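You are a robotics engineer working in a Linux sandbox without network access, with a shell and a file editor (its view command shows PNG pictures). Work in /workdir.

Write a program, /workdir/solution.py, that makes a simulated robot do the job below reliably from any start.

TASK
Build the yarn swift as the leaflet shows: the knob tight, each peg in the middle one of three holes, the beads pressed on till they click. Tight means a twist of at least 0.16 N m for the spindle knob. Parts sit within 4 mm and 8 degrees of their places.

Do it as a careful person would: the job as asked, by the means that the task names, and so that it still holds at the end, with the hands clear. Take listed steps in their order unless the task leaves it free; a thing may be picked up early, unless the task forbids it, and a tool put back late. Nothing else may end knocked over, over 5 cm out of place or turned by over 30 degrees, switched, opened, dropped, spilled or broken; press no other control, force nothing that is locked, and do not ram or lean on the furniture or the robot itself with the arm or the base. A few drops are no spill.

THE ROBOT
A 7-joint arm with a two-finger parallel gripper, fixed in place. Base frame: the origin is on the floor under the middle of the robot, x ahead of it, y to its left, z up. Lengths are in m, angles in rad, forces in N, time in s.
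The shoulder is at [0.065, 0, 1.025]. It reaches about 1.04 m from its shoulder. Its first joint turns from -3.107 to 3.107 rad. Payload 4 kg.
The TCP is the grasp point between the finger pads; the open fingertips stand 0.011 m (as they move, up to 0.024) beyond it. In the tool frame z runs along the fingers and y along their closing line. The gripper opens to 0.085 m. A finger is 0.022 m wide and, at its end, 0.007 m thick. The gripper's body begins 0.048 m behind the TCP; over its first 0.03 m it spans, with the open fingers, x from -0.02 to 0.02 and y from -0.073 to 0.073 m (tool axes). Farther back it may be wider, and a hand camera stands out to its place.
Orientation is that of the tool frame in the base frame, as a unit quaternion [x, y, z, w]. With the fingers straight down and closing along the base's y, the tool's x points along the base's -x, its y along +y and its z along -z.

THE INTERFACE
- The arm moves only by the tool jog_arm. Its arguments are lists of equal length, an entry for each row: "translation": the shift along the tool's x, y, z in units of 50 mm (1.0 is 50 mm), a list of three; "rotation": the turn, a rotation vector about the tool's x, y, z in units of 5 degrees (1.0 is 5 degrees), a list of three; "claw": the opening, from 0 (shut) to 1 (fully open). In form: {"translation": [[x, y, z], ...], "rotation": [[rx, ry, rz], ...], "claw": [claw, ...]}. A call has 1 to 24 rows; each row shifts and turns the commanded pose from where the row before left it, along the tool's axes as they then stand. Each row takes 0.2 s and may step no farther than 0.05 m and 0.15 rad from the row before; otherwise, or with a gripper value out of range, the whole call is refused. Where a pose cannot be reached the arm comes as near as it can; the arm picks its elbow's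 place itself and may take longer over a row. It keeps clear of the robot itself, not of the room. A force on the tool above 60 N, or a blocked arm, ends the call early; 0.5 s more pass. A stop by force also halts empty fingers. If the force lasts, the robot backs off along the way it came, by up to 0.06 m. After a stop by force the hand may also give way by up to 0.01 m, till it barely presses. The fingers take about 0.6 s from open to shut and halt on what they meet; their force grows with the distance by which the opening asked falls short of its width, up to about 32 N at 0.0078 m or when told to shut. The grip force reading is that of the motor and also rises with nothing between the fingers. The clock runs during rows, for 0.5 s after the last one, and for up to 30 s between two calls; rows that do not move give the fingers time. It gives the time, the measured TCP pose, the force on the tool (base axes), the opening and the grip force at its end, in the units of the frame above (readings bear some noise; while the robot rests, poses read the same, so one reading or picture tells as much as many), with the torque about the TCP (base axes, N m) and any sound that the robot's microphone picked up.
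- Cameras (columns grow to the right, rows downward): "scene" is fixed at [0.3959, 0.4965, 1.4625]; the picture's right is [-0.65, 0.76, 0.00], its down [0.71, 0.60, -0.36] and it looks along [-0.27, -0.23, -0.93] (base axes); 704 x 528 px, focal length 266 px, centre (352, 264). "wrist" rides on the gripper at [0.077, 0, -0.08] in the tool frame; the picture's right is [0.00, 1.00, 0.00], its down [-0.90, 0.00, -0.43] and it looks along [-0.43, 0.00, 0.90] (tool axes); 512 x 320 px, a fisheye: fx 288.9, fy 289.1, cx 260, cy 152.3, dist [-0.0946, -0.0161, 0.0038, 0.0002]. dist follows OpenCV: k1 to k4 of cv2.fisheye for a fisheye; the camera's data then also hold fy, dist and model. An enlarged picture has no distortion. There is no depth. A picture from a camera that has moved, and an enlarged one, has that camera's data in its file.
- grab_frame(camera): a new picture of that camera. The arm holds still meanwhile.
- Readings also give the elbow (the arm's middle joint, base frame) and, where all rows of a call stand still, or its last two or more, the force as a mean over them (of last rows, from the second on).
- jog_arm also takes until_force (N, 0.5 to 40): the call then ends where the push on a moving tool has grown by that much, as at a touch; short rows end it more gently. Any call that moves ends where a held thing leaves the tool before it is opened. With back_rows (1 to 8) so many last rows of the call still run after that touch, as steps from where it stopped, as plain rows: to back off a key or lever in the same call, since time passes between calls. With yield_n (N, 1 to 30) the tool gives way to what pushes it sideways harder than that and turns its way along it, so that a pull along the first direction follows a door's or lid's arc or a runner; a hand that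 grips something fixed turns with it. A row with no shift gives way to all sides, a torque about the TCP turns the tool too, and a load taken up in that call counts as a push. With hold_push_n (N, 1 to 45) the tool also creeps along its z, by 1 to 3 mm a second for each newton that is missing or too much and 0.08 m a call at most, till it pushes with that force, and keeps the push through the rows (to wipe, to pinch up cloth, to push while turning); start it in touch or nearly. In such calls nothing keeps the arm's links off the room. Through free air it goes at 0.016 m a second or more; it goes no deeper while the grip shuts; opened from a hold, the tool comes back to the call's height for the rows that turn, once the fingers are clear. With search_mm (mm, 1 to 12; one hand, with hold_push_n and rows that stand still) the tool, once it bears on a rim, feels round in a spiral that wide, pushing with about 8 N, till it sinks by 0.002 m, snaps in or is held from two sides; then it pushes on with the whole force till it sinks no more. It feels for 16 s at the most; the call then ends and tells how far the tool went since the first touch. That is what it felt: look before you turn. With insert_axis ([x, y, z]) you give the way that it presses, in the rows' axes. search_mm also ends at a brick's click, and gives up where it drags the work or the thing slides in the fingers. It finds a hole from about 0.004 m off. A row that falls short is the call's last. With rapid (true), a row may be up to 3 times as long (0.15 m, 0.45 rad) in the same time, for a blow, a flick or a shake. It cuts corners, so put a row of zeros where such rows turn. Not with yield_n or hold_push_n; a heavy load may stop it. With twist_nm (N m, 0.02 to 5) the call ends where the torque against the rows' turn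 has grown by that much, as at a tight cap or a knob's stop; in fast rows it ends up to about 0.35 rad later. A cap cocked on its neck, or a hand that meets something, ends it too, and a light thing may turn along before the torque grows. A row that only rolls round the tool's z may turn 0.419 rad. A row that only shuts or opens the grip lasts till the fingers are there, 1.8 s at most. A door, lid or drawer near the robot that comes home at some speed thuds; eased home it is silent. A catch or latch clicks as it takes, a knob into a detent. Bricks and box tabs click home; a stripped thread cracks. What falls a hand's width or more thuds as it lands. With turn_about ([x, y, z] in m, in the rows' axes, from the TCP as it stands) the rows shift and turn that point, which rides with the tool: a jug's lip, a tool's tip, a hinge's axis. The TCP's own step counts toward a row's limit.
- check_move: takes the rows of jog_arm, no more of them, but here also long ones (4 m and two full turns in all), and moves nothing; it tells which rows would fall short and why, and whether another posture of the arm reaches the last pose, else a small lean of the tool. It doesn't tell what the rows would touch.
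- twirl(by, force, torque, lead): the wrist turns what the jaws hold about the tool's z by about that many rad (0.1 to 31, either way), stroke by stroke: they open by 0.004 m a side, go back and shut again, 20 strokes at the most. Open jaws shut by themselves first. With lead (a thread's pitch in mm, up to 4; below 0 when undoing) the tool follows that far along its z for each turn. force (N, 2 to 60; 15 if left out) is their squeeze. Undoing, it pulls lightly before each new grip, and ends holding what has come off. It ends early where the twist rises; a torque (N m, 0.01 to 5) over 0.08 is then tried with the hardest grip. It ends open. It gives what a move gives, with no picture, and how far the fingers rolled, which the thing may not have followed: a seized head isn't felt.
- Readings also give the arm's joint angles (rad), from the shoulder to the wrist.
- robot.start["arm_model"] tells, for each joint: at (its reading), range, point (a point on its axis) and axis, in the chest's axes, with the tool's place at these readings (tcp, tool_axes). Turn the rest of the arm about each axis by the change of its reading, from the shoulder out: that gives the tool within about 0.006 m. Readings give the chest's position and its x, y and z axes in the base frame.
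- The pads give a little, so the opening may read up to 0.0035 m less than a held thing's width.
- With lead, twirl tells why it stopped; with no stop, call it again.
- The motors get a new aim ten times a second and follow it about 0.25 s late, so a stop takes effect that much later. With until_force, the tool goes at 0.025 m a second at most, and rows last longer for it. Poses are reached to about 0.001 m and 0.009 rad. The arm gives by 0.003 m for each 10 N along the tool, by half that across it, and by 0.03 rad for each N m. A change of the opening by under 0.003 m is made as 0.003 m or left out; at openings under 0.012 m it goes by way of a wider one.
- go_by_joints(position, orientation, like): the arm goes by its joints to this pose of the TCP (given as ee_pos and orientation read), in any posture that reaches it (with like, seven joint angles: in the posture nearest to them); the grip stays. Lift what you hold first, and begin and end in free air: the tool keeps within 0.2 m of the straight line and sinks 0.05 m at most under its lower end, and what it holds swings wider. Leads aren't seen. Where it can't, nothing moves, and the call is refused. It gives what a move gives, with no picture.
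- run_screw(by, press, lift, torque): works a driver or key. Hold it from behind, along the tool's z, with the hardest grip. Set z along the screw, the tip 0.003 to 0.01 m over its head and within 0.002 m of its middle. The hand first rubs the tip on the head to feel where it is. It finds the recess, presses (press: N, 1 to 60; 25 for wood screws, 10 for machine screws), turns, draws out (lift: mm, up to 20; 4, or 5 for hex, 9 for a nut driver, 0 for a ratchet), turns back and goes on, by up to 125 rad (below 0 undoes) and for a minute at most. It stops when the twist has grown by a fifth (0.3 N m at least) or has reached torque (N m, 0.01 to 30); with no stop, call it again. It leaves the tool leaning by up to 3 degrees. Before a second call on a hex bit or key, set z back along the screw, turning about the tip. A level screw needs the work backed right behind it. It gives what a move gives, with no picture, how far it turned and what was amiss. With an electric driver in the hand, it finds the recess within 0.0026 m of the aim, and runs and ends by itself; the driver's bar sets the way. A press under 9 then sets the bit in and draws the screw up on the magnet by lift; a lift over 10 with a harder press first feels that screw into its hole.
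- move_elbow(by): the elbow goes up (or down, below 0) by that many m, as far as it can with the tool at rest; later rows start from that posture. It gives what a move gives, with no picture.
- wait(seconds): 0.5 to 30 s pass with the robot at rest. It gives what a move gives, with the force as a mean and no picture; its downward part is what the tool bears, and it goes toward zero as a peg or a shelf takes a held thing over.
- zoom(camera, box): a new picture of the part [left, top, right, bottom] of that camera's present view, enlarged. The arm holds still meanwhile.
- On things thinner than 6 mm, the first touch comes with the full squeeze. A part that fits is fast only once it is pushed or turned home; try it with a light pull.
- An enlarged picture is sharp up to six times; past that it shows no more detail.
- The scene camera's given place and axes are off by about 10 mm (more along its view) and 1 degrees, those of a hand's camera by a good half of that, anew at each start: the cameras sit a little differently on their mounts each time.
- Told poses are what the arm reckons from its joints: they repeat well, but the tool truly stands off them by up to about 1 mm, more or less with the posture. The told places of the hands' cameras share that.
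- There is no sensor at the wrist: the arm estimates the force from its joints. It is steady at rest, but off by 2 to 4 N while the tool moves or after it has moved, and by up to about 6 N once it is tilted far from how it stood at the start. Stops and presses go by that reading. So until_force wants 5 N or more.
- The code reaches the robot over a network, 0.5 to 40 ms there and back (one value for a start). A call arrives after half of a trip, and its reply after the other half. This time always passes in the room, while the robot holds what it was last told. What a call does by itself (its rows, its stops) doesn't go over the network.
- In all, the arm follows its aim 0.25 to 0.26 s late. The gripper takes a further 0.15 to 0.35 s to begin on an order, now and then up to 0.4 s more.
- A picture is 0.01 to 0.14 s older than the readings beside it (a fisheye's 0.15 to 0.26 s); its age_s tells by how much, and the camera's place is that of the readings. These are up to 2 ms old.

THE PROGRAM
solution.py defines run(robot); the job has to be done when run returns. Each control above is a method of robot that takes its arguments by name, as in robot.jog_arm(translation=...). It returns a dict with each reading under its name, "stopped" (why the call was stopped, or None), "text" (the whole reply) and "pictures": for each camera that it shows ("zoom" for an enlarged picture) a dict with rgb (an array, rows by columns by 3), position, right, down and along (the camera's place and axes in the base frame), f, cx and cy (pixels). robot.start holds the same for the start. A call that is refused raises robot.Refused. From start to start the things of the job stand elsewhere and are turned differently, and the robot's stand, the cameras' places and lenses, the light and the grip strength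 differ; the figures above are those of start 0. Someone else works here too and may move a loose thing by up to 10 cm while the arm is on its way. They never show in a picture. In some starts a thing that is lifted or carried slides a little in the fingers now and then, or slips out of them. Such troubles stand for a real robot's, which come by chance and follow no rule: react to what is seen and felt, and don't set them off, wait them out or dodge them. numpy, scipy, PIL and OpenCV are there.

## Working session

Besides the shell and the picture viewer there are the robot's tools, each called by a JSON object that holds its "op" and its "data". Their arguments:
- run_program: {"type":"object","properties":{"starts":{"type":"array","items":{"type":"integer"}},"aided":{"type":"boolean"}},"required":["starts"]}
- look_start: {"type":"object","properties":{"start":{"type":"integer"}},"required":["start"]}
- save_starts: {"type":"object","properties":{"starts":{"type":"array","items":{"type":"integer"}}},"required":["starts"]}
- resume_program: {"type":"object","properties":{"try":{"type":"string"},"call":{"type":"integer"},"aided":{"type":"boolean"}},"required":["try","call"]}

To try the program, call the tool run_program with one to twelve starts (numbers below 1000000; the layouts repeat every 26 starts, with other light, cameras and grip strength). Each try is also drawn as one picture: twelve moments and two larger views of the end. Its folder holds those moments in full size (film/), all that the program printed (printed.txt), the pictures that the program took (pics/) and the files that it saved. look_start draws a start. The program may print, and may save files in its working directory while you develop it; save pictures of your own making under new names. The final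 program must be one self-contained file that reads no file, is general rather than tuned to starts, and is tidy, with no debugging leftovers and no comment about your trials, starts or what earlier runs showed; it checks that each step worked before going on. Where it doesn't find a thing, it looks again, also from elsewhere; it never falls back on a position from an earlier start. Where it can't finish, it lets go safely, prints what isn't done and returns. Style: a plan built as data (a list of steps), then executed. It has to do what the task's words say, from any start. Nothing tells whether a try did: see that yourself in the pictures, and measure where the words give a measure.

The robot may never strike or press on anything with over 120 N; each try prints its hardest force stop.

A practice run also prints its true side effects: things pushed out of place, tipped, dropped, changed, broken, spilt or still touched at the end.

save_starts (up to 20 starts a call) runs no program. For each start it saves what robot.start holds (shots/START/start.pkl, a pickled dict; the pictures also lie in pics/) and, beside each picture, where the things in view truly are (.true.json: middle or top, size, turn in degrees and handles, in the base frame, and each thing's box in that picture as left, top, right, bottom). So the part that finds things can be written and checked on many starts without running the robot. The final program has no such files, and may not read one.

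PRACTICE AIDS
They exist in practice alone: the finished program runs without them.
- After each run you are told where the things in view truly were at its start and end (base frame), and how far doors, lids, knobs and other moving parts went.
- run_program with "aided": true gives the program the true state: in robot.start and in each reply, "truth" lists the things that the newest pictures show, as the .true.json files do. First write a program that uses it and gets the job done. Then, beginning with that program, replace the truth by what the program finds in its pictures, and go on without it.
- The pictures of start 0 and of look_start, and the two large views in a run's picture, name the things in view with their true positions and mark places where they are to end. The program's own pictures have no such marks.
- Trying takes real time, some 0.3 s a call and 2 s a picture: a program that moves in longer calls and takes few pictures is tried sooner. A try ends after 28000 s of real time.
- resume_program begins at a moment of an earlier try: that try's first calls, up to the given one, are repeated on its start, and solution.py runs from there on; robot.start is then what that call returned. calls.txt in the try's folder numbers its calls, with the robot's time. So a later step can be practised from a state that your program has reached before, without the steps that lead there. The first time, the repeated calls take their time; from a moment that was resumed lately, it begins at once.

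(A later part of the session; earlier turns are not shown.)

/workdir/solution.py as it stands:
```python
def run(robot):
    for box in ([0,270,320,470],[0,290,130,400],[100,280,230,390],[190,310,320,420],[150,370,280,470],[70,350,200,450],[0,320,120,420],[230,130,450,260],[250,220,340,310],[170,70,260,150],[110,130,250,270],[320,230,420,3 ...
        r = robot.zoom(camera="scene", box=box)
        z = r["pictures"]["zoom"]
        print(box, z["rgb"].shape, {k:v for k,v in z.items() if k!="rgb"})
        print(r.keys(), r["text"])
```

```bash
cd /workdir; python3 -c "
import json,pickle,numpy as np
for s in range(13):
    d=pickle.load(open(f'shots/{s}/start.pkl','rb'))
    P=d['pictures']
    T={}
    for c in ('scene','wrist'):
        for t in json.load(open(f'shots/{s}/pics/000_{c}.true.json'))['things']:
            T[(t['name'],tuple(t['centre']))]=t
    print('==',s,d['ee_pos'],d['orientation'],d['chest position'],'scene',P['scene']['position'],P['scene']['f'],'wr',P['wrist']['f'],P['wrist']['position']-d['ee_pos'],P['wrist']['along'], P['wrist'].get('model'),P['wrist']['rgb'].shape, d['joint angles'])
    o=[]
    for k,t in sorted(T.items()):
        c=t['centre']; o.append('%s(%.2f@%d%s)'%(t['name'].split()[-1] if 'arm' not in t['name'] else t['name'][:4],np.hypot(c[0]-.06,c[1]),np.degrees(np.arctan2(c[1],c[0]-.06)),(' y%d'%t['yaw'] if 'arm' in t['name'] else '')))
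    print(' '.join(o), min(t['foot_top_z'][0] for t in T.values()))
    print({t['name']:t['size'] for t in T.values()}) if s in(0,5,9) else 0
"
```

```text
== 0 [-0.0247, 0.3754, 1.0744] [0.0, 1.0, 0.0, 0.0] [-0.0001, 0.0001, 1.0249] scene [0.3959 0.4965 1.4625] 265.8 wr 288.9 [-0.0776 -0.0007  0.0797] [ 4.286e-01 -4.000e-04 -9.035e-01] fisheye (320, 512, 3) [1.491, 0.202, -0.374, 1.555, 0.073, 1.398, 1.272]
bearing(0.45@34) collar(0.53@45) dark(0.40@74 y-42) pale(0.46@66 y-42) bead(0.62@81) knob(0.54@37) base(0.58@58) washer(0.45@22) peg(0.55@21) peg(0.58@24) peg(0.59@17) peg(0.62@21) disc(0.62@88) disc(0.72@80) disc(0.57@72) disc(0.66@70) 0.74
{'swift base': [0.15, 0.15, 0.108], 'ball bearing': [0.04, 0.04, 0.011], 'thrust washer': [0.05, 0.05, 0.009], 'brass collar': [0.036, 0.036, 0.012], 'pale arm': [0.4, 0.03, 0.022], 'dark arm': [0.4, 0.03, 0.022], 'yarn peg': [0.014, 0.014, 0.101], 'yarn rest disc': [0.048, 0.048, 0.01], 'spindle knob': [0.034, 0.034, 0.018], 'peg bead': [0.022, 0.022, 0.02]}
== 1 [0.1722, 0.4227, 1.0212] [0.0, 1.0, 0.001, 0.0] [-0.0001, -0.0, 1.0247] scene [0.3994 0.648  1.4617] 316.6 wr 288.9 [-0.0766  0.0006  0.0795] [ 0.4305  0.0022 -0.9026] fisheye (320, 512, 3) [1.311, 0.33, 0.005, 1.538, -0.002, 1.272, 1.836]
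bearing(0.75@35) collar(0.70@21) dark(0.44@55 y-41) pale(0.52@47 y-50) bead(0.64@62) knob(0.66@32) base(0.68@49) washer(0.74@8) peg(0.50@12) peg(0.53@16) peg(0.54@9) peg(0.57@13) disc(0.64@90) disc(0.87@76) disc(0.74@65) disc(0.73@59) 0.74
== 2 [0.5376, 0.0791, 0.9883] [0.0, 1.0, -0.001, 0.0] [0.0001, 0.0001, 1.0246] scene [ 0.4047 -0.488   1.3088] 326.3 wr 288.9 [-0.0757 -0.0011  0.0763] [ 0.432  -0.003  -0.9019] fisheye (320, 512, 3) [-0.377, 0.642, -0.956, 1.422, 0.529, 1.346, 2.541]
bearing(0.78@19) collar(0.68@2) dark(0.46@54 y-50) pale(0.53@48 y-47) bead(0.68@53) knob(0.59@21) base(0.66@40) washer(0.51@14) peg(0.62@13) peg(0.65@10) peg(0.66@16) peg(0.69@12) disc(0.74@81) disc(0.62@72) disc(0.81@73) disc(0.73@60) 0.74
== 3 [0.4445, -0.1173, 1.0577] [0.0, 1.0, 0.0, 0.0] [-0.0002, -0.0, 1.0248] scene [0.0554 0.64   1.3067] 297.6 wr 288.9 [-0.0773  0.0007  0.0798] [ 0.4305  0.0021 -0.9026] fisheye (320, 512, 3) [0.049, 0.232, 0.447, 1.571, -0.103, 1.361, -2.731]
bearing(0.76@6) collar(0.75@-1) dark(0.41@14 y-45) pale(0.45@20 y-46) bead(0.58@39) knob(0.58@10) base(0.57@27) washer(0.71@11) peg(0.61@-4) peg(0.62@-9) peg(0.66@-3) peg(0.67@-7) disc(0.42@73) disc(0.43@59) disc(0.52@54) disc(0.51@40) 0.74
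== 4 [0.5379, 0.0768, 0.9904] [0.0, 1.0, 0.0, 0.0] [0.0, -0.0, 1.0249] scene [0.2249 0.6478 1.4625] 257.3 wr 288.9 [-0.0774 -0.0009  0.0794] [ 4.303e-01 -5.000e-04 -9.028e-01] fisheye (320, 512, 3) [-0.382, 0.641, -0.956, 1.419, 0.524, 1.351, 2.548]
bearing(0.62@4) collar(0.63@35) dark(0.47@50 y-51) pale(0.55@48 y-46) bead(0.68@62) knob(0.73@25) base(0.72@50) washer(0.72@35) peg(0.53@15) peg(0.57@19) peg(0.57@12) peg(0.60@15) disc(0.80@89) disc(0.57@76) disc(0.69@67) disc(0.77@62) 0.74
== 5 [0.5378, -0.0768, 1.0266] [0.0, 1.0, 0.0, 0.0] [0.0001, -0.0, 1.0249] scene [0.0586 0.649  1.3044] 235.9 wr 288.9 [-0.0759 -0.0007  0.0797] [ 0.4301 -0.0011 -0.9028] fisheye (320, 512, 3) [0.283, 0.49, 0.73, 1.379, -0.325, 1.393, -2.698]
bearing(0.61@0) collar(0.51@47) dark(0.35@53 y-47) pale(0.43@42 y-46) bead(0.58@44) knob(0.66@36) base(0.70@49) washer(0.69@31) peg(0.58@10) peg(0.60@15) peg(0.62@8) peg(0.64@12) disc(0.58@92) disc(0.69@90) disc(0.75@79) disc(0.58@59) 0.74
{'swift base': [0.15, 0.15, 0.108], 'ball bearing': [0.04, 0.04, 0.011], 'thrust washer': [0.05, 0.05, 0.009], 'brass collar': [0.036, 0.036, 0.012], 'pale arm': [0.4, 0.03, 0.022], 'dark arm': [0.4, 0.03, 0.022], 'yarn peg': [0.014, 0.014, 0.101], 'yarn rest disc': [0.048, 0.048, 0.01], 'spindle knob': [0.034, 0.034, 0.018], 'peg bead': [0.022, 0.022, 0.02]}
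== 6 [0.1865, 0.4202, 1.0182] [0.0, 1.0, 0.0, 0.0] [-0.0, 0.0, 1.025] scene [0.3979 0.6443 1.3028] 285.3 wr 288.9 [-0.078   0.0002  0.0797] [ 4.288e-01 -2.000e-04 -9.034e-01] fisheye (320, 512, 3) [1.276, 0.337, 0.0, 1.538, 0.0, 1.267, 1.866]
bearing(0.74@24) collar(0.55@44) dark(0.42@67 y136) pale(0.48@54 y-47) bead(0.56@56) knob(0.58@36) base(0.69@47) washer(0.74@12) peg(0.51@14) peg(0.53@9) peg(0.55@16) peg(0.57@11) disc(0.76@90) disc(0.68@86) disc(0.58@82) disc(0.67@65) 0.74
== 7 [0.4893, 0.1844, 1.0228] [0.001, 1.0, 0.0, 0.0] [-0.0002, 0.0001, 1.0249] scene [0.0551 0.6459 1.463 ] 273.9 wr 288.9 [-0.0771  0.0008  0.0794] [ 4.317e-01  2.000e-04 -9.020e-01] fisheye (320, 512, 3) [-0.024, 0.483, -0.682, 1.414, 0.305, 1.349, 2.471]
bearing(0.60@30) collar(0.56@38) dark(0.37@57 y-46) pale(0.47@66 y-49) bead(0.61@61) knob(0.65@23) base(0.57@50) washer(0.70@7) peg(0.41@13) peg(0.45@18) peg(0.45@9) peg(0.49@13) disc(0.58@94) disc(0.64@89) disc(0.68@77) disc(0.66@67) 0.74
== 8 [0.504, 0.0856, 1.0446] [0.0, 1.0, 0.0, 0.0] [0.0, 0.0001, 1.0247] scene [0.3966 0.6422 1.3047] 257.4 wr 288.9 [-0.0771 -0.001   0.0795] [ 4.289e-01  6.000e-04 -9.034e-01] fisheye (320, 512, 3) [-0.463, 0.579, -1.129, 1.405, 0.518, 1.478, 2.494]
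bearing(0.45@39) collar(0.40@16) dark(0.30@60 y-48) pale(0.62@27 y-34) bead(0.46@60) knob(0.38@42) base(0.64@59) washer(0.58@-5) peg(0.43@6) peg(0.46@1) peg(0.47@9) peg(0.50@4) disc(0.59@93) disc(0.53@84) disc(0.62@82) disc(0.50@73) 0.74
== 9 [0.4566, 0.0577, 1.0534] [0.0, 1.0, 0.0, 0.002] [-0.0, 0.0, 1.0246] scene [ 0.3948 -0.638   1.309 ] 281.1 wr 288.9 [-0.0769 -0.0013  0.0792] [ 4.324e-01 -1.000e-04 -9.017e-01] fisheye (320, 512, 3) [-0.618, 0.419, -1.115, 1.552, 0.382, 1.407, 2.616]
bearing(0.61@15) collar(0.71@38) dark(0.35@61 y-45) pale(0.44@61 y-44) bead(0.47@44) knob(0.59@23) base(0.59@59) washer(0.51@3) peg(0.42@27) peg(0.47@29) peg(0.44@21) peg(0.49@24) disc(0.77@97) disc(0.55@87) disc(0.79@84) disc(0.71@77) 0.74
{'swift base': [0.15, 0.15, 0.108], 'ball bearing': [0.04, 0.04, 0.011], 'thrust washer': [0.05, 0.05, 0.009], 'brass collar': [0.036, 0.036, 0.012], 'pale arm': [0.4, 0.03, 0.022], 'dark arm': [0.4, 0.03, 0.022], 'yarn peg': [0.014, 0.014, 0.101], 'yarn rest disc': [0.048, 0.048, 0.01], 'spindle knob': [0.034, 0.034, 0.018], 'peg bead': [0.022, 0.022, 0.02]}
== 10 [0.327, 0.3235, 1.0562] [0.001, 1.0, 0.0, 0.0] [-0.0001, 0.0, 1.0246] scene [0.2202 0.6458 1.3022] 235.9 wr 288.9 [-0.0763 -0.0008  0.0798] [ 4.291e-01 -5.000e-04 -9.032e-01] fisheye (320, 512, 3) [0.846, 0.271, -0.04, 1.506, 0.01, 1.365, 2.253]
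bearing(0.42@14) collar(0.65@43) dark(0.41@78 y-47) pale(0.47@65 y-39) bead(0.56@52) knob(0.51@45) base(0.64@63) washer(0.53@36) peg(0.47@22) peg(0.51@25) peg(0.50@17) peg(0.54@21) disc(0.68@104) disc(0.65@94) disc(0.68@86) disc(0.63@76) 0.74
== 11 [0.2102, 0.43, 1.0513] [0.0, 1.0, 0.0, 0.0] [0.0, 0.0001, 1.0247] scene [0.3959 0.644  1.3034] 270.7 wr 288.9 [-0.0774  0.0008  0.0795] [ 4.312e-01  2.000e-04 -9.023e-01] fisheye (320, 512, 3) [1.234, 0.356, 0.003, 1.401, -0.002, 1.384, 1.911]
bearing(0.66@44) collar(0.61@28) dark(0.37@60 y-49) pale(0.46@62 y-46) bead(0.67@67) knob(0.51@38) base(0.65@55) washer(0.63@19) peg(0.46@12) peg(0.48@7) peg(0.50@15) peg(0.53@10) disc(0.62@96) disc(0.76@94) disc(0.64@83) disc(0.82@82) 0.74
== 12 [0.107, 0.4476, 1.0102] [-0.001, 1.0, 0.001, 0.001] [0.0001, 0.0001, 1.0247] scene [ 0.3989 -0.4859  1.3115] 276.5 wr 288.9 [-0.0774 -0.0011  0.0793] [ 4.319e-01  3.000e-04 -9.019e-01] fisheye (320, 512, 3) [1.415, 0.37, -0.07, 1.518, 0.028, 1.253, 1.653]
bearing(0.51@45) collar(0.52@53) dark(0.36@53 y-43) pale(0.45@65 y-45) bead(0.50@60) knob(0.59@30) base(0.67@60) washer(0.70@26) peg(0.52@3) peg(0.54@9) peg(0.57@2) peg(0.58@7) disc(0.55@93) disc(0.65@92) disc(0.63@85) disc(0.75@79) 0.74
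```

```bash
cd /workdir; mkdir -p dev; cat > dev/base0.py <<'E'
import numpy as np, pickle
from scipy.spatial.transform import Rotation as Rot

def down(yaw):
    """tool pointing down, tool x (camera side) along azimuth yaw"""
    c, s = np.cos(yaw), np.sin(yaw)
    return np.array([[c, s, 0], [s, -c, 0], [0, 0, -1.0]])
def wrap(a): return (a + np.pi) % (2*np.pi) - np.pi
class Arm:
    def __init__(s, robot):
        s.robot = robot; s.claw = 1.0; s.take(robot.start); s.shots=[]
    def take(s, r):
        s.r = r; s.p = np.array(r['ee_pos'], float); s.R = Rot.from_quat(r['orientation']).as_matrix()
        s.q = np.array(r['joint angles']); return r
    @property
    def yaw(s): return np.arctan2(s.R[1,0], s.R[0,0])
    def rows(s, p, R, step=0.045, turn=None):
        d = np.asarray(p) - s.p
        rv = Rot.from_matrix(s.R.T @ R).as_rotvec()
        if turn is not None:
            pass
        n = int(max(1, np.ceil(np.linalg.norm(d)/step), np.ceil(np.linalg.norm(rv)/0.14)))
        T=[];Q=[];Rc=s.R
        for i in range(n):
            T.append((Rc.T @ d / n / 0.05).tolist()); Q.append((rv/n/np.radians(5)).tolist())
            Rc = Rc @ Rot.from_rotvec(rv/n).as_matrix()
        return T,Q
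    def go(s, p, R=None, claw=None, step=0.045, still=0, **kw):
        if R is None: R = s.R
        if claw is not None: s.claw = claw
        T,Q = s.rows(p,R,step)
        T += [[0,0,0]]*still; Q += [[0,0,0]]*still
        for i in range(0,len(T),24):
            r = s.take(s.robot.jog_arm(translation=T[i:i+24], rotation=Q[i:i+24], claw=[s.claw]*len(T[i:i+24]), **kw))
            if r['stopped']: break
        e = Rot.from_matrix(s.R @ R.T).as_rotvec()
        print('go t%.1f'%r['time_s'], np.round(p,4), 'err mm', np.round((s.p-p)*1e3,1), 'mrad', np.round(e*1e3,1), 'q', s.q, 'F', r['ft_force'], 'w', r['width'], r['stopped'], list(r.get('pictures',{})))
        return r
    def frame(s):
        r = s.robot.grab_frame(camera='wrist'); s.cam = r['pictures']['wrist']; s.shots.append(dict(s.cam,p=s.p,R=s.R,q=s.q)); return r
    def zoom(s, P, k):
        u,v = project(s.cam, P)
        w,h = 256/k,160/k
        u = np.clip(u,w,512-w); v=np.clip(v,h,320-h)
        r = s.robot.zoom(camera='wrist', box=[float(u-w),float(v-h),float(u+w),float(v+h)]); z=r['pictures']['zoom']
        s.shots.append(dict(z,p=s.p,R=s.R,q=s.q)); return z
    def save(s): pickle.dump(s.shots, open('shots.pkl','wb'))
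def project(c, P):
    d = np.asarray(P) - c['position']
    x,y,z = d@c['right'], d@c['down'], d@c['along']
    if c.get('model')=='fisheye':
        r=np.hypot(x,y); t=np.arctan2(r,z); k=c['dist']
        td=t*(1+k[0]*t**2+k[1]*t**4+k[2]*t**6+k[3]*t**8)
        return c['cx']+c['f']*td*x/r, c['cy']+c['fy']*td*y/r
    return c['cx']+c['f']*x/z, c['cy']+c.get('fy',c['f'])*y/z
def truth(r, name): return [t for t in r['truth'] if t['name']==name]
E
cat > dev/e1.py <<'E'
def run(robot):
    a = Arm(robot); S = robot.start
    print(type(S['truth']), str(S['truth'])[:300])
    base = np.array(truth(S,'swift base')[0]['centre'])
    def view(P, yaw, h, ks, back=0.03):
        R = down(yaw)
        p = np.array([P[0],P[1],P[2]+h]) - back*R[:,0]
        a.go([a.p[0],a.p[1],max(a.p[2],0.95)])
        a.go([p[0],p[1],max(p[2],0.95)], R)
        a.go(p,R,still=1); a.go(p,R,still=1)
        r=a.frame()
        for k in ks:
            z=a.zoom(P,k); print({k:v for k,v in z.items() if k!='rgb'}, z['rgb'].shape)
    az=np.arctan2(base[1],base[0]-.06)
    yaw=az+2.2
    view([base[0],base[1],0.82], yaw, 0.06, [2,4], back=-0.03)
    for n in ('ball bearing','thrust washer','brass collar','spindle knob','yarn peg','pale arm','dark arm','peg bead','yarn rest disc'):
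        c=np.array(truth(S,n)[0]['centre']); az=np.arctan2(c[1],c[0]-.06)
        view(c, az+2.0, 0.09, [2 if n=='yarn peg' else 4], back=-0.03)
    a.save()
E
cat dev/base0.py dev/e1.py > solution.py
```

```text
(no output)
```

{"op": "run_program", "data": {"starts": [0], "aided": true}}

```text
start 0: the program ran to its end; ended at 54 s after 61 calls; force stops 0; side effects: none; picture: runs/004_start0/film.png
truly, at the start (base frame, m): swift base middle [0.361, 0.499, 0.794], turned 44.0 degrees; ball bearing middle [0.427, 0.255, 0.745], turned 151.0 degrees; thrust washer middle [0.475, 0.172, 0.744], turned 26.0 degrees; brass collar middle [0.431, 0.381, 0.746], turned -102.0 degrees; pale arm middle [0.242, 0.42, 0.751], turned -42.0 degrees; dark arm middle [0.168, 0.381, 0.751], turned -42.0 degrees; yarn peg middle [0.571, 0.198, 0.795], turned 159.0 degrees; yarn rest disc middle [0.28, 0.619, 0.745], turned 57.0 degrees; yarn peg middle [0.589, 0.245, 0.795], turned 159.0 degrees; yarn rest disc middle [0.183, 0.705, 0.745], turned -26.0 degrees; yarn peg middle [0.618, 0.18, 0.795], turned 159.0 degrees; yarn rest disc middle [0.233, 0.546, 0.745], turned 42.0 degrees; yarn peg middle [0.636, 0.227, 0.795], turned 159.0 degrees; yarn rest disc middle [0.074, 0.616, 0.745], turned -55.0 degrees; spindle knob middle [0.485, 0.331, 0.749], turned -41.0 degrees; peg bead middle [0.154, 0.608, 0.75], turned 49.0 degrees
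truly, at the end (base frame, m): swift base middle [0.361, 0.499, 0.794], turned 44.0 degrees; ball bearing middle [0.427, 0.255, 0.745], turned 151.0 degrees; thrust washer middle [0.475, 0.172, 0.744], turned 26.0 degrees; brass collar middle [0.431, 0.381, 0.746], turned -102.0 degrees; pale arm middle [0.242, 0.42, 0.751], turned -42.0 degrees; dark arm middle [0.168, 0.381, 0.751], turned -42.0 degrees; yarn peg middle [0.571, 0.198, 0.795], turned 159.0 degrees; yarn rest disc middle [0.28, 0.619, 0.745], turned 57.0 degrees; yarn peg middle [0.589, 0.245, 0.795], turned 159.0 degrees; yarn rest disc middle [0.183, 0.705, 0.745], turned -26.0 degrees; yarn peg middle [0.618, 0.18, 0.795], turned 159.0 degrees; yarn rest disc middle [0.233, 0.546, 0.745], turned 42.0 degrees; yarn peg middle [0.636, 0.227, 0.795], turned 159.0 degrees; yarn rest disc middle [0.074, 0.616, 0.745], turned -55.0 degrees; spindle knob middle [0.485, 0.331, 0.749], turned -41.0 degrees; peg bead middle [0.154, 0.608, 0.75], turned 49.0 degrees
1.094  0.309 -0.346  1.847  0.126  1.002  1.805] F [0.6, -1.3, -0.5] w 0.0852 None []
go t40.6 [0.1384 0.3764 0.841 ] err mm [ 0.  -1.3  0.2] mrad [-8.1  1.4  1.2] q [ 1.159  0.497 -0.276  1.997  0.208  0.681  1.73 ] F [-1.5, -1.0, -0.3] w 0.0852 None []
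go t41.5 [0.1384 0.3764 0.841 ] err mm [0.2 0.4 0.5] mrad [6.  0.5 1.2] q [ 1.157  0.492 -0.278  2.005  0.209  0.665  1.728] F [-1.1, 0.6, -0.1] w 0.0852 None []
{'position': array([0.0621, 0.3638, 0.9208]), 'right': array([-0.1525,  0.9883,  0.0072]), 'down': array([0.8929, 0.1346, 0.4296]), 'along': array([ 0.4236,  0.0719, -0.903 ]), 'f': 1096.4, 'cx': 258.0, 'cy': 117.6, 'age_s': 0.234} (512, 512, 3)
go t42.7 [0.1386 0.3768 0.95  ] err mm [-0.1  0.2  0.4] mrad [ 2.1 -1.8 -0. ] q [ 1.107  0.304 -0.325  1.848  0.112  0.998  1.817] F [-3.5, 0.1, -0.5] w 0.0852 None []
go t44.4 [0.1251 0.5998 0.95  ] err mm [ 0.5 -0.2 -2.3] mrad [-8.2  0.9 -3. ] q [ 1.335  0.81  -0.293  0.983  0.213  1.384  1.833] F [-0.6, -2.4, -1.2] w 0.0852 None []
go t45.7 [0.1251 0.5998 0.84  ] err mm [-0.   0.3  0.3] mrad [ 2.   0.3 -3. ] q [ 1.325  0.902 -0.29   1.161  0.251  1.112  1.794] F [-0.1, 0.2, -1.4] w 0.0852 None []
go t46.6 [0.1251 0.5998 0.84  ] err mm [0.2 0.3 0.5] mrad [ 2.   0.3 -3. ] q [ 1.325  0.901 -0.29   1.161  0.251  1.112  1.794] F [0.0, 0.1, -1.2] w 0.0852 None []
{'position': array([0.0507, 0.5786, 0.9201]), 'right': array([-0.2693,  0.9631,  0.0031]), 'down': array([0.8704, 0.242 , 0.4289]), 'along': array([ 0.4122,  0.1182, -0.9034]), 'f': 1096.4, 'cx': 255.8, 'cy': 117.1, 'age_s': 0.21} (512, 512, 3)
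go t48.5 [0.1253 0.6001 0.95  ] err mm [ 0.5  0.4 -0.6] mrad [0. 0. 0.] q [ 1.335  0.803 -0.291  0.99   0.211  1.374  1.833] F [-0.9, -1.2, 1.3] w 0.0852 None []
go t50.5 [0.2501 0.6164 0.95  ] err mm [-0.9  0.8  0. ] mrad [-0.1  2.   2.3] q [ 1.19   0.927 -0.255  0.728  0.202  1.504  1.874] F [-1.0, -0.5, -0.9] w 0.0852 None []
go t52.6 [0.2501 0.6164 0.835 ] err mm [ 0.3 -0.2  0.1] mrad [-0.1  2.   2.3] q [ 1.169  1.007 -0.257  0.939  0.229  1.222  1.845] F [0.0, -1.0, -0.2] w 0.0852 None []
go t53.5 [0.2501 0.6164 0.835 ] err mm [ 0.3 -0.1  0.2] mrad [-0.1  2.   2.3] q [ 1.169  1.007 -0.257  0.939  0.229  1.22   1.845] F [-0.1, -0.9, -0.2] w 0.0852 None []
{'position': array([0.1732, 0.6085, 0.9146]), 'right': array([-9.140e-02,  9.958e-01,  9.000e-04]), 'down': array([0.9005, 0.0823, 0.4271]), 'along': array([ 0.4252,  0.0399, -0.9042]), 'f': 1096.4, 'cx': 252.5, 'cy': 113.5, 'age_s': 0.237} (512, 512, 3)
```

```bash
cd /workdir; ls runs/004_start0 runs/004_start0/pics | head -60 | tr '\n' ' '; cut -c1-175 runs/004_start0/printed.txt | sed -n 1,22p; cat > dev/mont.py <<'E'
import sys
from PIL import Image
def mont(files, out, cols=3, size=None):
    ims=[Image.open(f).convert('RGB') if isinstance(f,str) else Image.fromarray(f) for f in files]
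    if size: ims=[im.resize((size,int(im.height*size/im.width)),Image.LANCZOS) for im in ims]
    w=max(i.width for i in ims); h=max(i.height for i in ims)
    W=Image.new('RGB',(w*cols,h*((len(ims)+cols-1)//cols)))
    for k,im in enumerate(ims): W.paste(im,((k%cols)*w,(k//cols)*h))
    W.save(out)
if __name__=='__main__':
    mont(sys.argv[4:], sys.argv[1], int(sys.argv[2]), int(sys.argv[3]) or None)
E
python3 dev/mont.py tmp/m.png 3 0 runs/004_start0/pics/*zoom.png
```

```text
runs/004_start0: calls.txt film film.png pics printed.txt shots.pkl solution.py  runs/004_start0/pics: 000_scene.json 000_scene.png 000_wrist.json 000_wrist.png 006_wrist.json 006_wrist.png 007_zoom.json 007_zoom.png 008_zoom.json 008_zoom.png 014_wrist.json 014_wrist.png 015_zoom.json 015_zoom.png 021_wrist.json 021_wrist.png 022_zoom.json 022_zoom.png 028_wrist.json 028_wrist.png 029_zoom.json 029_zoom.png 034_wrist.json 034_wrist.png 035_zoom.json 035_zoom.png 041_wrist.json 041_wrist.png 042_zoom.json 042_zoom.png 048_wrist.json 048_wrist.png 049_zoom.json 049_zoom.png 055_wrist.json 055_wrist.png 056_zoom.json 056_zoom.png 062_wrist.json 062_wrist.png 063_zoom.json 063_zoom.png 069_wrist.json 069_wrist.png 070_zoom.json 070_zoom.png <class 'list'> [{'name': 'swift base', 'centre': [0.361, 0.499, 0.794], 'size': [0.15, 0.15, 0.108], 'yaw': 44.0, 'tilt': 0, 'foot_top_z': [0.74, 0.848]}, {'name': 'ball beari
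go t1.3 [-0.0247  0.3754  1.0744] err mm [0. 0. 0.] mrad [0. 0. 0.] q [ 1.491  0.202 -0.374  1.555  0.073  1.398  1.272] F [0.0, -0.1, 0.0] w 0.0852 None []
go t4.3 [0.3311 0.4964 0.95  ] err mm [-1.1 -0.6  0.9] mrad [-1.9 -2.1 -2.4] q [ 0.963  0.693 -0.213  1.183  0.145  1.281  2.056] F [-0.5, -0.4, -1.1] w 0.0852 None []
go t5.5 [0.3311 0.4964 0.88  ] err mm [-0.7  1.2 -0.3] mrad [1.8 4.1 3.6] q [ 0.972  0.761 -0.183  1.29   0.138  1.103  2.065] F [1.1, 1.4, -1.3] w 0.0852 None []
go t7.1 [0.3311 0.4964 0.88  ] err mm [ 2.  -0.6 -1. ] mrad [1.9 2.1 3.6] q [ 0.967  0.761 -0.183  1.293  0.14   1.1    2.068] F [-0.3, 1.7, -1.7] w 0.0852 None []
{'position': array([0.2561, 0.4882, 0.9584]), 'right': array([-0.0893,  0.996 ,  0.0023]), 'down': array([0.9007, 0.0798, 0.427 ]), 'along': array([ 0.4251,  0.0402, -0.9043])
{'position': array([0.2561, 0.4882, 0.9584]), 'right': array([-0.0893,  0.996 ,  0.0023]), 'down': array([0.9007, 0.0798, 0.427 ]), 'along': array([ 0.4251,  0.0402, -0.9043])
go t8.2 [0.3331 0.4958 0.95  ] err mm [-1.1  0.1  0.6] mrad [0. 0. 0.] q [ 0.96   0.693 -0.206  1.182  0.134  1.279  2.073] F [-1.4, -0.7, -1.8] w 0.0852 None []
go t10.0 [0.4012 0.2703 0.95  ] err mm [-1.  -1.8  0.3] mrad [-0.2 -8.2 -4.1] q [ 0.637  0.387 -0.042  1.698  0.024  1.051  1.915] F [-1.5, 0.5, -0.8] w 0.0852 None []
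go t11.3 [0.4012 0.2703 0.835 ] err mm [-0.5  0.8  0.1] mrad [-3.7  9.3 -2.2] q [ 0.644  0.574 -0.033  1.836  0.024  0.74   1.915] F [-2.5, 1.7, -0.4] w 0.0852 None []
go t12.3 [0.4012 0.2703 0.835 ] err mm [ 0.2 -0.1  0.2] mrad [ 2.5  1.4 -4.1] q [ 0.641  0.569 -0.035  1.847  0.024  0.728  1.916] F [-1.5, 0.2, -0.7] w 0.0852 None []
{'position': array([0.3348, 0.3088, 0.9149]), 'right': array([0.5119, 0.859 , 0.001 ]), 'down': array([ 0.7767, -0.4632,  0.4269]), 'along': array([ 0.3672, -0.2178, -0.9043])
go t13.6 [0.4014 0.2702 0.95  ] err mm [-0.5  0.6  0.6] mrad [ 1.4 -2.5 -0. ] q [ 0.62   0.394 -0.066  1.689  0.026  1.058  1.911] F [0.3, 0.3, -1.4] w 0.0852 None []
go t14.9 [0.453  0.1924 0.95  ] err mm [-0.  -0.1 -0.5] mrad [0.  0.  7.7] q [ 0.476  0.396  0.033  1.684 -0.016  1.059  1.962] F [-0.5, -0.7, -0.7] w 0.0852 None []
go t16.2 [0.453  0.1924 0.834 ] err mm [ 0.4  0.1 -0.1] mrad [ 1.1 -2.6 -0.4] q [ 0.478  0.572  0.038  1.843 -0.03   0.724  1.969] F [-0.4, -0.7, -0.6] w 0.0852 None []
go t17.1 [0.453  0.1924 0.834 ] err mm [0.5 0.1 0.3] mrad [ 1.1 -2.6 -0.4] q [ 0.48   0.571  0.038  1.843 -0.03   0.724  1.969] F [-0.4, -1.0, -0.8] w 0.0852 None []
{'position': array([0.3967, 0.2441, 0.9136]), 'right': array([0.6807, 0.7325, 0.0028]), 'down': array([ 0.6604, -0.6153,  0.4304]), 'along': array([ 0.317 , -0.2912, -0.9026])
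go t18.4 [0.4535 0.1925 0.95  ] err mm [-0.7  0.4  0.1] mrad [-2.6 -1.1  1.9] q [ 0.469  0.396  0.021  1.684 -0.005  1.059  1.944] F [-1.4, 0.9, -1.8] w 0.0852 None []
go t20.1 [0.4027 0.3911 0.95  ] err mm [ 0.4  0.8 -0.9] mrad [-6.9  7.3 -4.8] q [ 0.785  0.588 -0.108  1.367  0.065  1.197  1.894] F [-1.4, -1.7, 0.0] w 0.0852 None []
go t21.4 [0.4027 0.3911 0.836 ] err mm [1.1 0.  0.7] mrad [ 3.3 -4.6  1.1] q [ 0.792  0.714 -0.091  1.538  0.079  0.887  1.89 ] F [-1.4, -0.7, 0.8] w 0.0852 None []
go t22.3 [0.4027 0.3911 0.836 ] err mm [0.6 0.  0.3] mrad [-1.6  2.3  1.1] q [ 0.792  0.719 -0.093  1.531  0.077  0.899  1.89 ] F [0.6, -0.7, 2.0] w 0.0852 None []
{'position': array([0.3305, 0.4162, 0.916 ]), 'right': array([ 0.336 ,  0.9418, -0.0012]), 'down': array([ 0.8518, -0.3034,  0.427 ]), 'along': array([ 0.4018, -0.1446, -0.904
```

View /workdir/tmp/m.png

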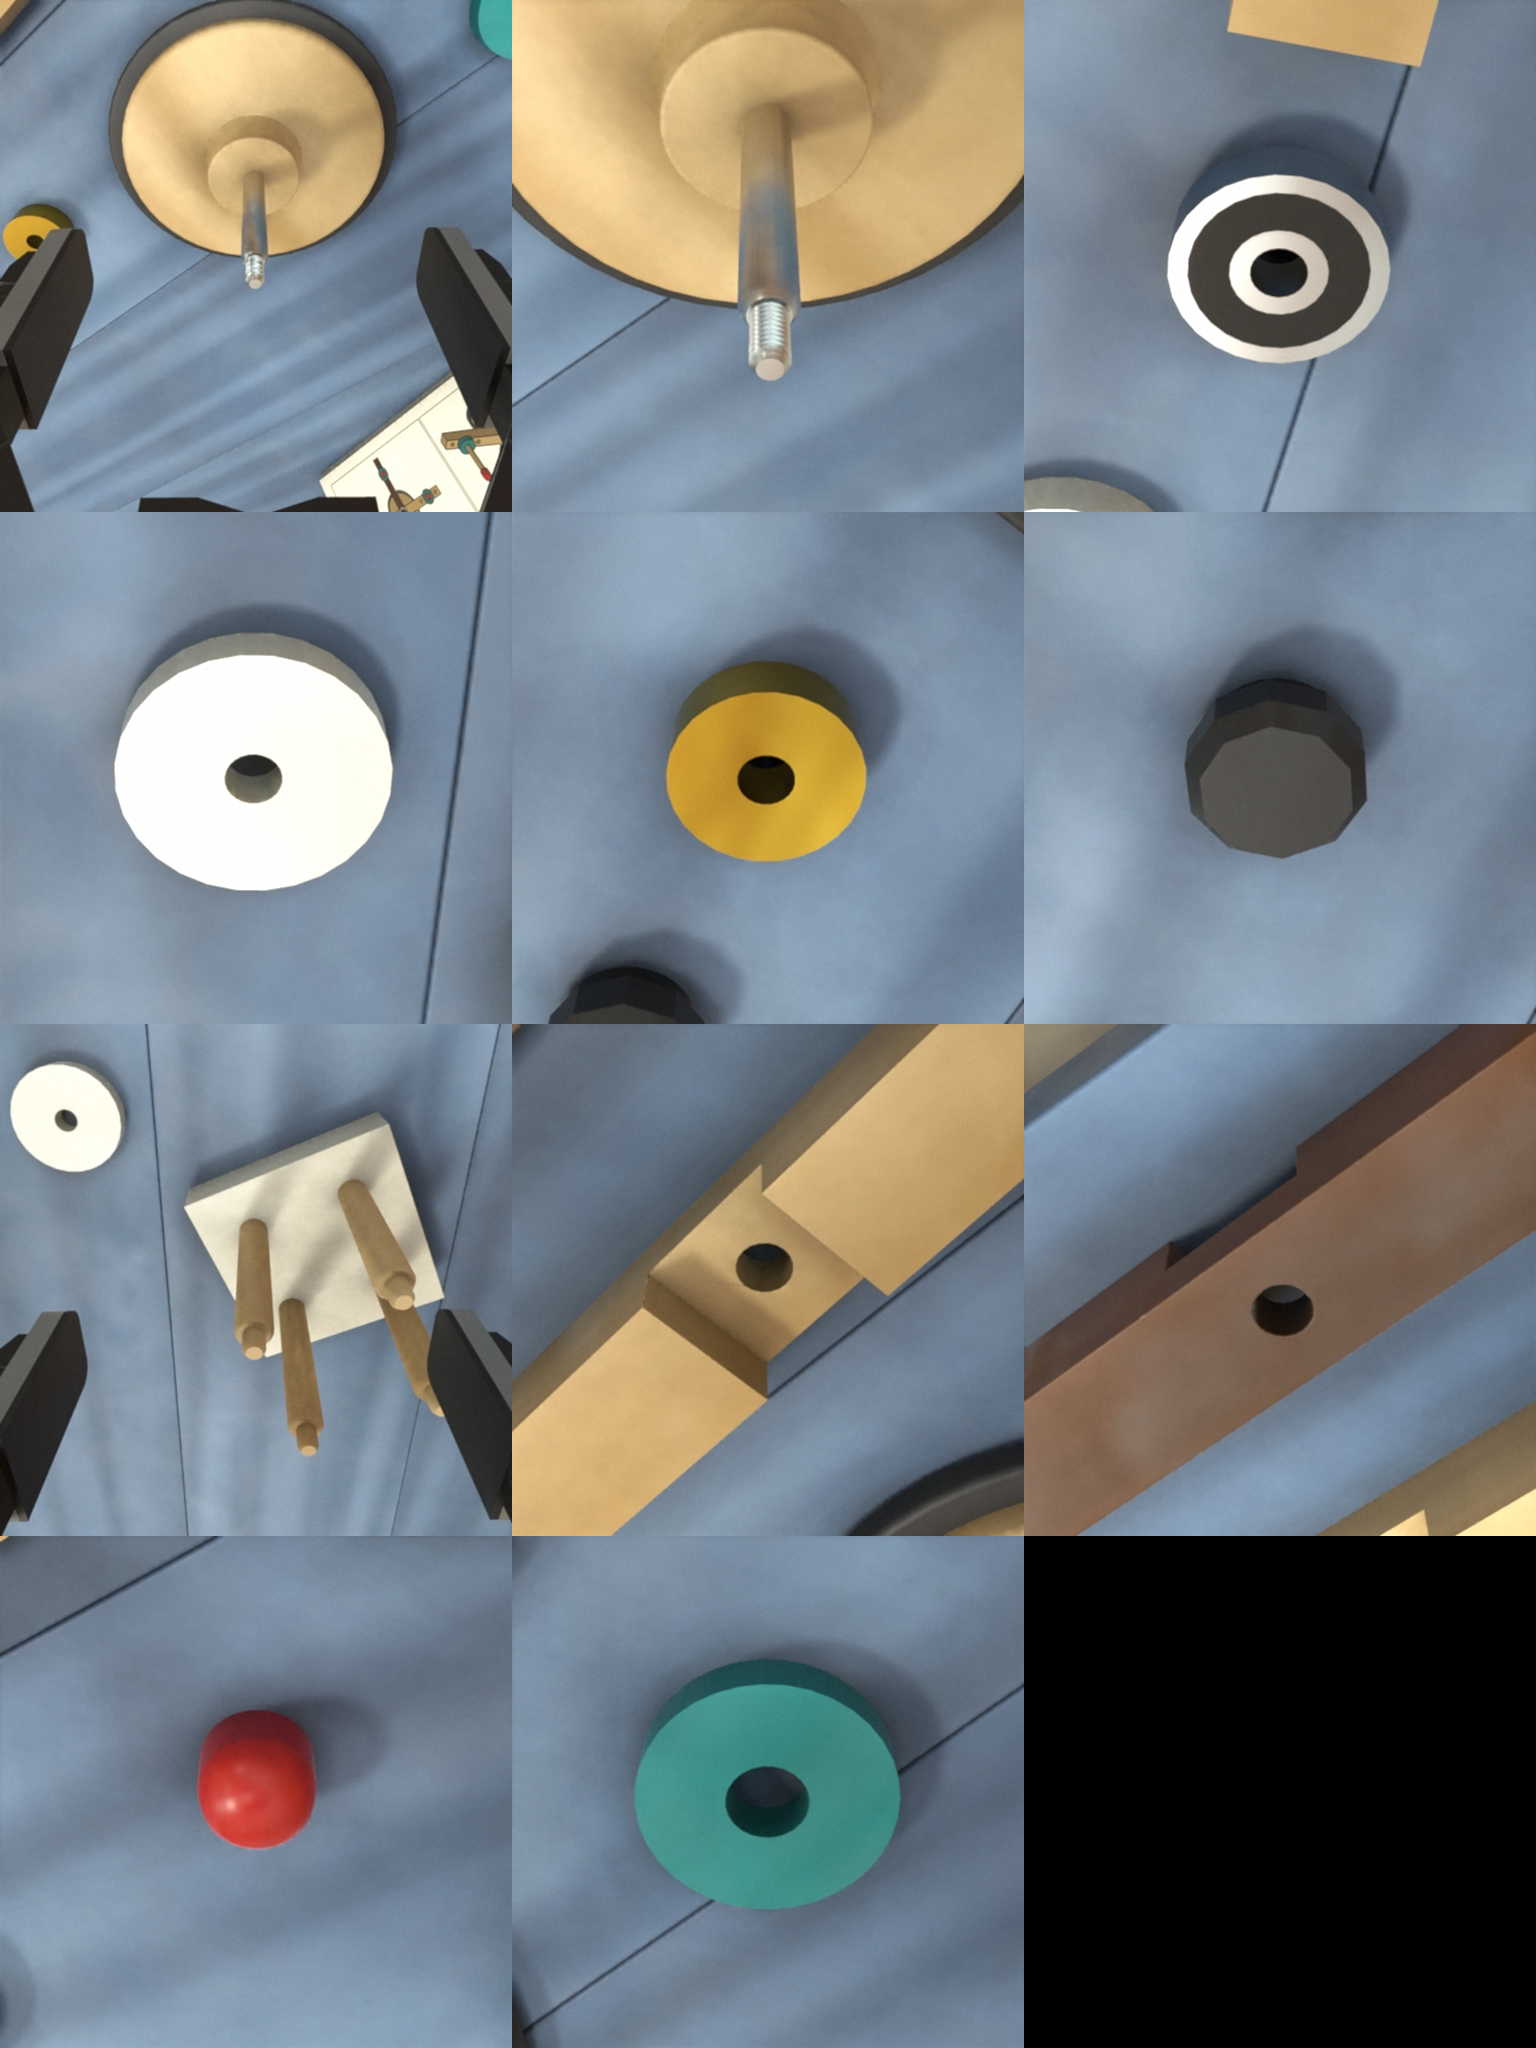

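View /workdir/runs/004_start0/film.png

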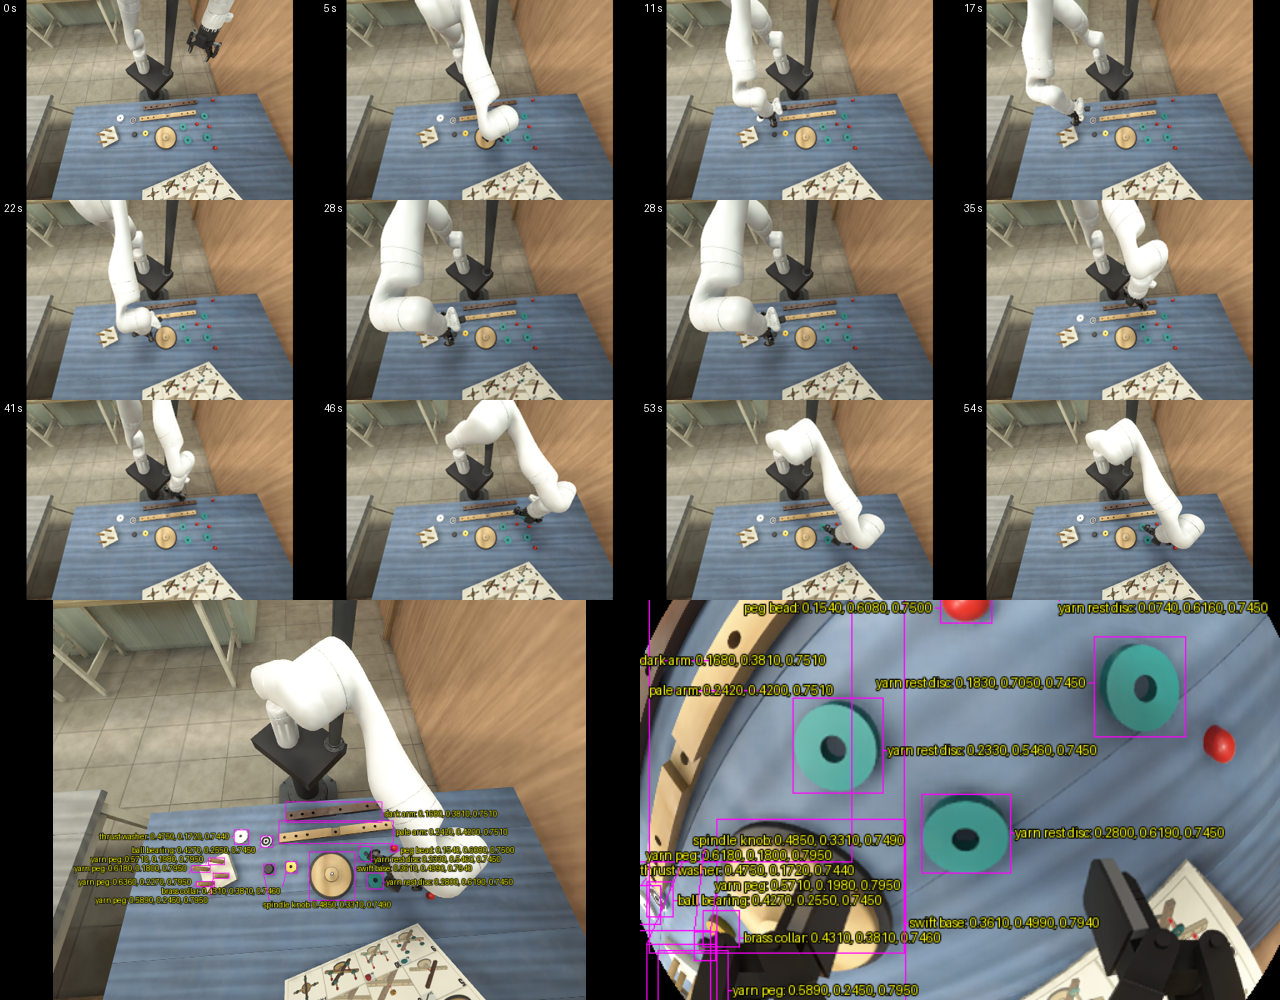

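```bash
cd /workdir; cat > dev/base1.py <<'E'
import numpy as np, pickle
from scipy.spatial.transform import Rotation as Rot
UP=np.array([0,0,1.0]); SH=np.array([0.06,0,1.025])
def attitude(yaw, lean):
    c, s, ca, sa = np.cos(yaw), np.sin(yaw), np.cos(lean), np.sin(lean)
    return np.array([[ca*c, s, sa*c], [ca*s, -c, sa*s], [sa, 0, -ca]])
def wrap(a): return (a + np.pi) % (2*np.pi) - np.pi
def bearing(p): return np.arctan2(p[1]-SH[1], p[0]-SH[0])
def radius(p): return np.hypot(p[1]-SH[1], p[0]-SH[0])
class Arm:
    def __init__(s, robot):
        s.robot = robot; s.claw = 1.0; s.take(robot.start); s.shots=[]; s.verbose=True
    def take(s, r):
        s.r = r; s.p = np.array(r['ee_pos'], float); s.R = Rot.from_quat(r['orientation']).as_matrix()
        s.q = np.array(r['joint angles']); s.F=np.array(r['ft_force']); return r
    @property
    def yaw(s): return np.arctan2(s.R[0,1], -s.R[1,1])
    @property
    def lean(s): return np.arctan2(s.R[2,0], -s.R[2,2])
    def follow(s, poses, still=0, frm=None, **kw):
        p,R = frm or (s.p,s.R); T=[];Q=[]
        for pn,Rn in poses:
            T.append((R.T@(pn-p)/0.05).tolist()); Q.append((Rot.from_matrix(R.T@Rn).as_rotvec()/np.radians(5)).tolist()); p,R=pn,Rn
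        T += [[0,0,0]]*still; Q += [[0,0,0]]*still
        for i in range(0,len(T),24):
            r = s.take(s.robot.jog_arm(translation=T[i:i+24], rotation=Q[i:i+24], claw=[s.claw]*len(T[i:i+24]), **kw))
            if r['stopped']: break
        s.goal=(p,R)
        if s.verbose: s.show()
        return r
    def show(s, tag=''):
        p,R=s.goal; r=s.r
        e = Rot.from_matrix(s.R @ R.T).as_rotvec()
        print(tag,'t%.1f'%r['time_s'], np.round(s.p,4), 'e', np.round((s.p-p)*1e3,1), np.round(e*1e3).astype(int), 'F', r['ft_force'], 'w', r['width'], r['grip_force'], r['stopped'] or '', r.get('sound',''))
    def line(s, p, R=None, step=0.045, frm=None, **kw):
        p0,R0 = frm or (s.p,s.R)
        if R is None: R=R0
        d=np.asarray(p)-p0; rv=Rot.from_matrix(R0.T@R).as_rotvec()
        n = int(max(1, np.ceil(np.linalg.norm(d)/step), np.ceil(np.linalg.norm(rv)/0.14)))
        return s.follow([(p0+d*(i+1)/n, R0@Rot.from_rotvec(rv*(i+1)/n).as_matrix()) for i in range(n)], frm=frm, **kw)
    def sweep(s, p, yaw, lean, **kw):
        b0=bearing(s.p); rel0=s.q[6]+wrap(s.yaw-b0-s.q[6])
        a=np.array([radius(s.p),b0,s.p[2],rel0,s.lean]); b=np.array([radius(p),bearing(p),p[2],wrap(yaw-bearing(p)),lean]); d=b-a
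        n=int(max(1,np.ceil(np.linalg.norm([d[0],d[1]*max(a[0],b[0]),d[2]])/0.045),np.ceil(np.hypot(d[1]+d[3],d[4])/0.13)))
        P=[]
        for i in range(n):
            r,az,z,rel,l=a+d*(i+1)/n
            P.append((np.array([SH[0]+r*np.cos(az),r*np.sin(az),z]),attitude(az+rel,l)))
        return s.follow(P,**kw)
    def grip(s, claw, rows=1):
        s.claw=claw; r=s.take(s.robot.jog_arm(translation=[[0,0,0]]*rows, rotation=[[0,0,0]]*rows, claw=[claw]*rows))
        if s.verbose: s.show('grip')
    def frame(s, tag=''):
        r = s.robot.grab_frame(camera='wrist'); s.cam = r['pictures']['wrist']; s.shots.append(dict(s.cam,p=s.p,R=s.R,q=s.q,tag=tag,truth=r.get('truth'))); return r
    def zoom(s, P, k, tag=''):
        d=s.R.T@(np.asarray(P)-s.p)-[0.077,0,-0.08]
        x,y,z=d[1],d@[-.9026,0,-.4305],d@[-.4305,0,.9026]
        r=np.hypot(x,y); t=np.arctan2(r,z); td=t*(1-0.0946*t*t-0.0161*t**4)
        u,v=260+289*td*x/r,152.3+289*td*y/r
        w=256/k
        r = s.robot.zoom(camera='wrist', box=[float(max(u-w,0)),float(max(v-w,0)),float(min(u+w,512)),float(min(v+w,320))]); z=r['pictures']['zoom']
        s.shots.append(dict(z,p=s.p,R=s.R,q=s.q,tag=tag,truth=r.get('truth'),w=s.r['width'])); return z
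    def save(s): pickle.dump(s.shots, open('shots.pkl','wb'))
def truth(r, name): return [t for t in r['truth'] if t['name']==name]
E
cat > dev/e2.py <<'E'
def run(robot):
    a = Arm(robot); S = robot.start
    c=np.array(truth(S,'thrust washer')[0]['centre']); az=bearing(c); L=np.radians(25)
    a.sweep([c[0],c[1],0.95], az, L); print(a.q)
    for i in range(3):
        a.take(robot.jog_arm(translation=[[0,0,0]]*3,rotation=[[0,0,0]]*3,claw=[1]*3)); a.show('still')
    a.take(robot.wait(seconds=3)); a.show('wait')
    R=attitude(az,L)
    g=a.goal
    for k in range(4):
        a.line(g[0]-[0,0,0.02*(k+1)],R,frm=a.goal,step=0.01,still=2)
    print('small steps')
    for d in ([.3,0,0],[.3,0,0],[.3,0,0],[-.3,0,0],[-.3,0,0],[-.3,0,0],[0,.3,0],[0,.3,0],[0,.3,0],[0,-.5,0],[0,-.5,0]):
        a.line(a.goal[0]+np.array(d)/1e3,R,frm=a.goal,still=2)
    print('from measured')
    g=a.goal[0]+[0.01,0.01,0]
    for k in range(4): a.line(g,R,still=2)
    a.verbose=False
    for rel,lean,h,dx,dy in ((0,25,.10,0,0),(0,25,.04,0,0),(0,25,.16,0,0),(70,25,.08,0,0),(-70,25,.08,0,0),(0,0,.08,0,0),(90,0,.08,0,0),(-90,0,.08,0,0),(150,0,.08,0,0),(0,45,.08,0,0),(0,25,.1,.05,0),(0,25,.1,-.05,0),(0,25,.1,0,.07),(0,25,.1,0,-.05)):
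        y=az+np.radians(rel); e=np.array([np.cos(y),np.sin(y),0]); f=np.array([-e[1],e[0],0])
        h+= 0.04
        a.sweep(c+[0,0,h]+dx*e+dy*f, y, np.radians(lean), still=3); a.show('cal')
        z=a.zoom(c,3,'cal')
    cam=S['pictures']['scene']['position']
    p=np.array([cam[0],cam[1],cam[2]-0.3])
    d=a.R.T@(p-a.p)/0.05
    print(robot.check_move(translation=[d.tolist()],rotation=[[0,0,0]],claw=[1]))
    a.save()
E
cat dev/base1.py dev/e2.py > solution.py
```

```text
(no output)
```

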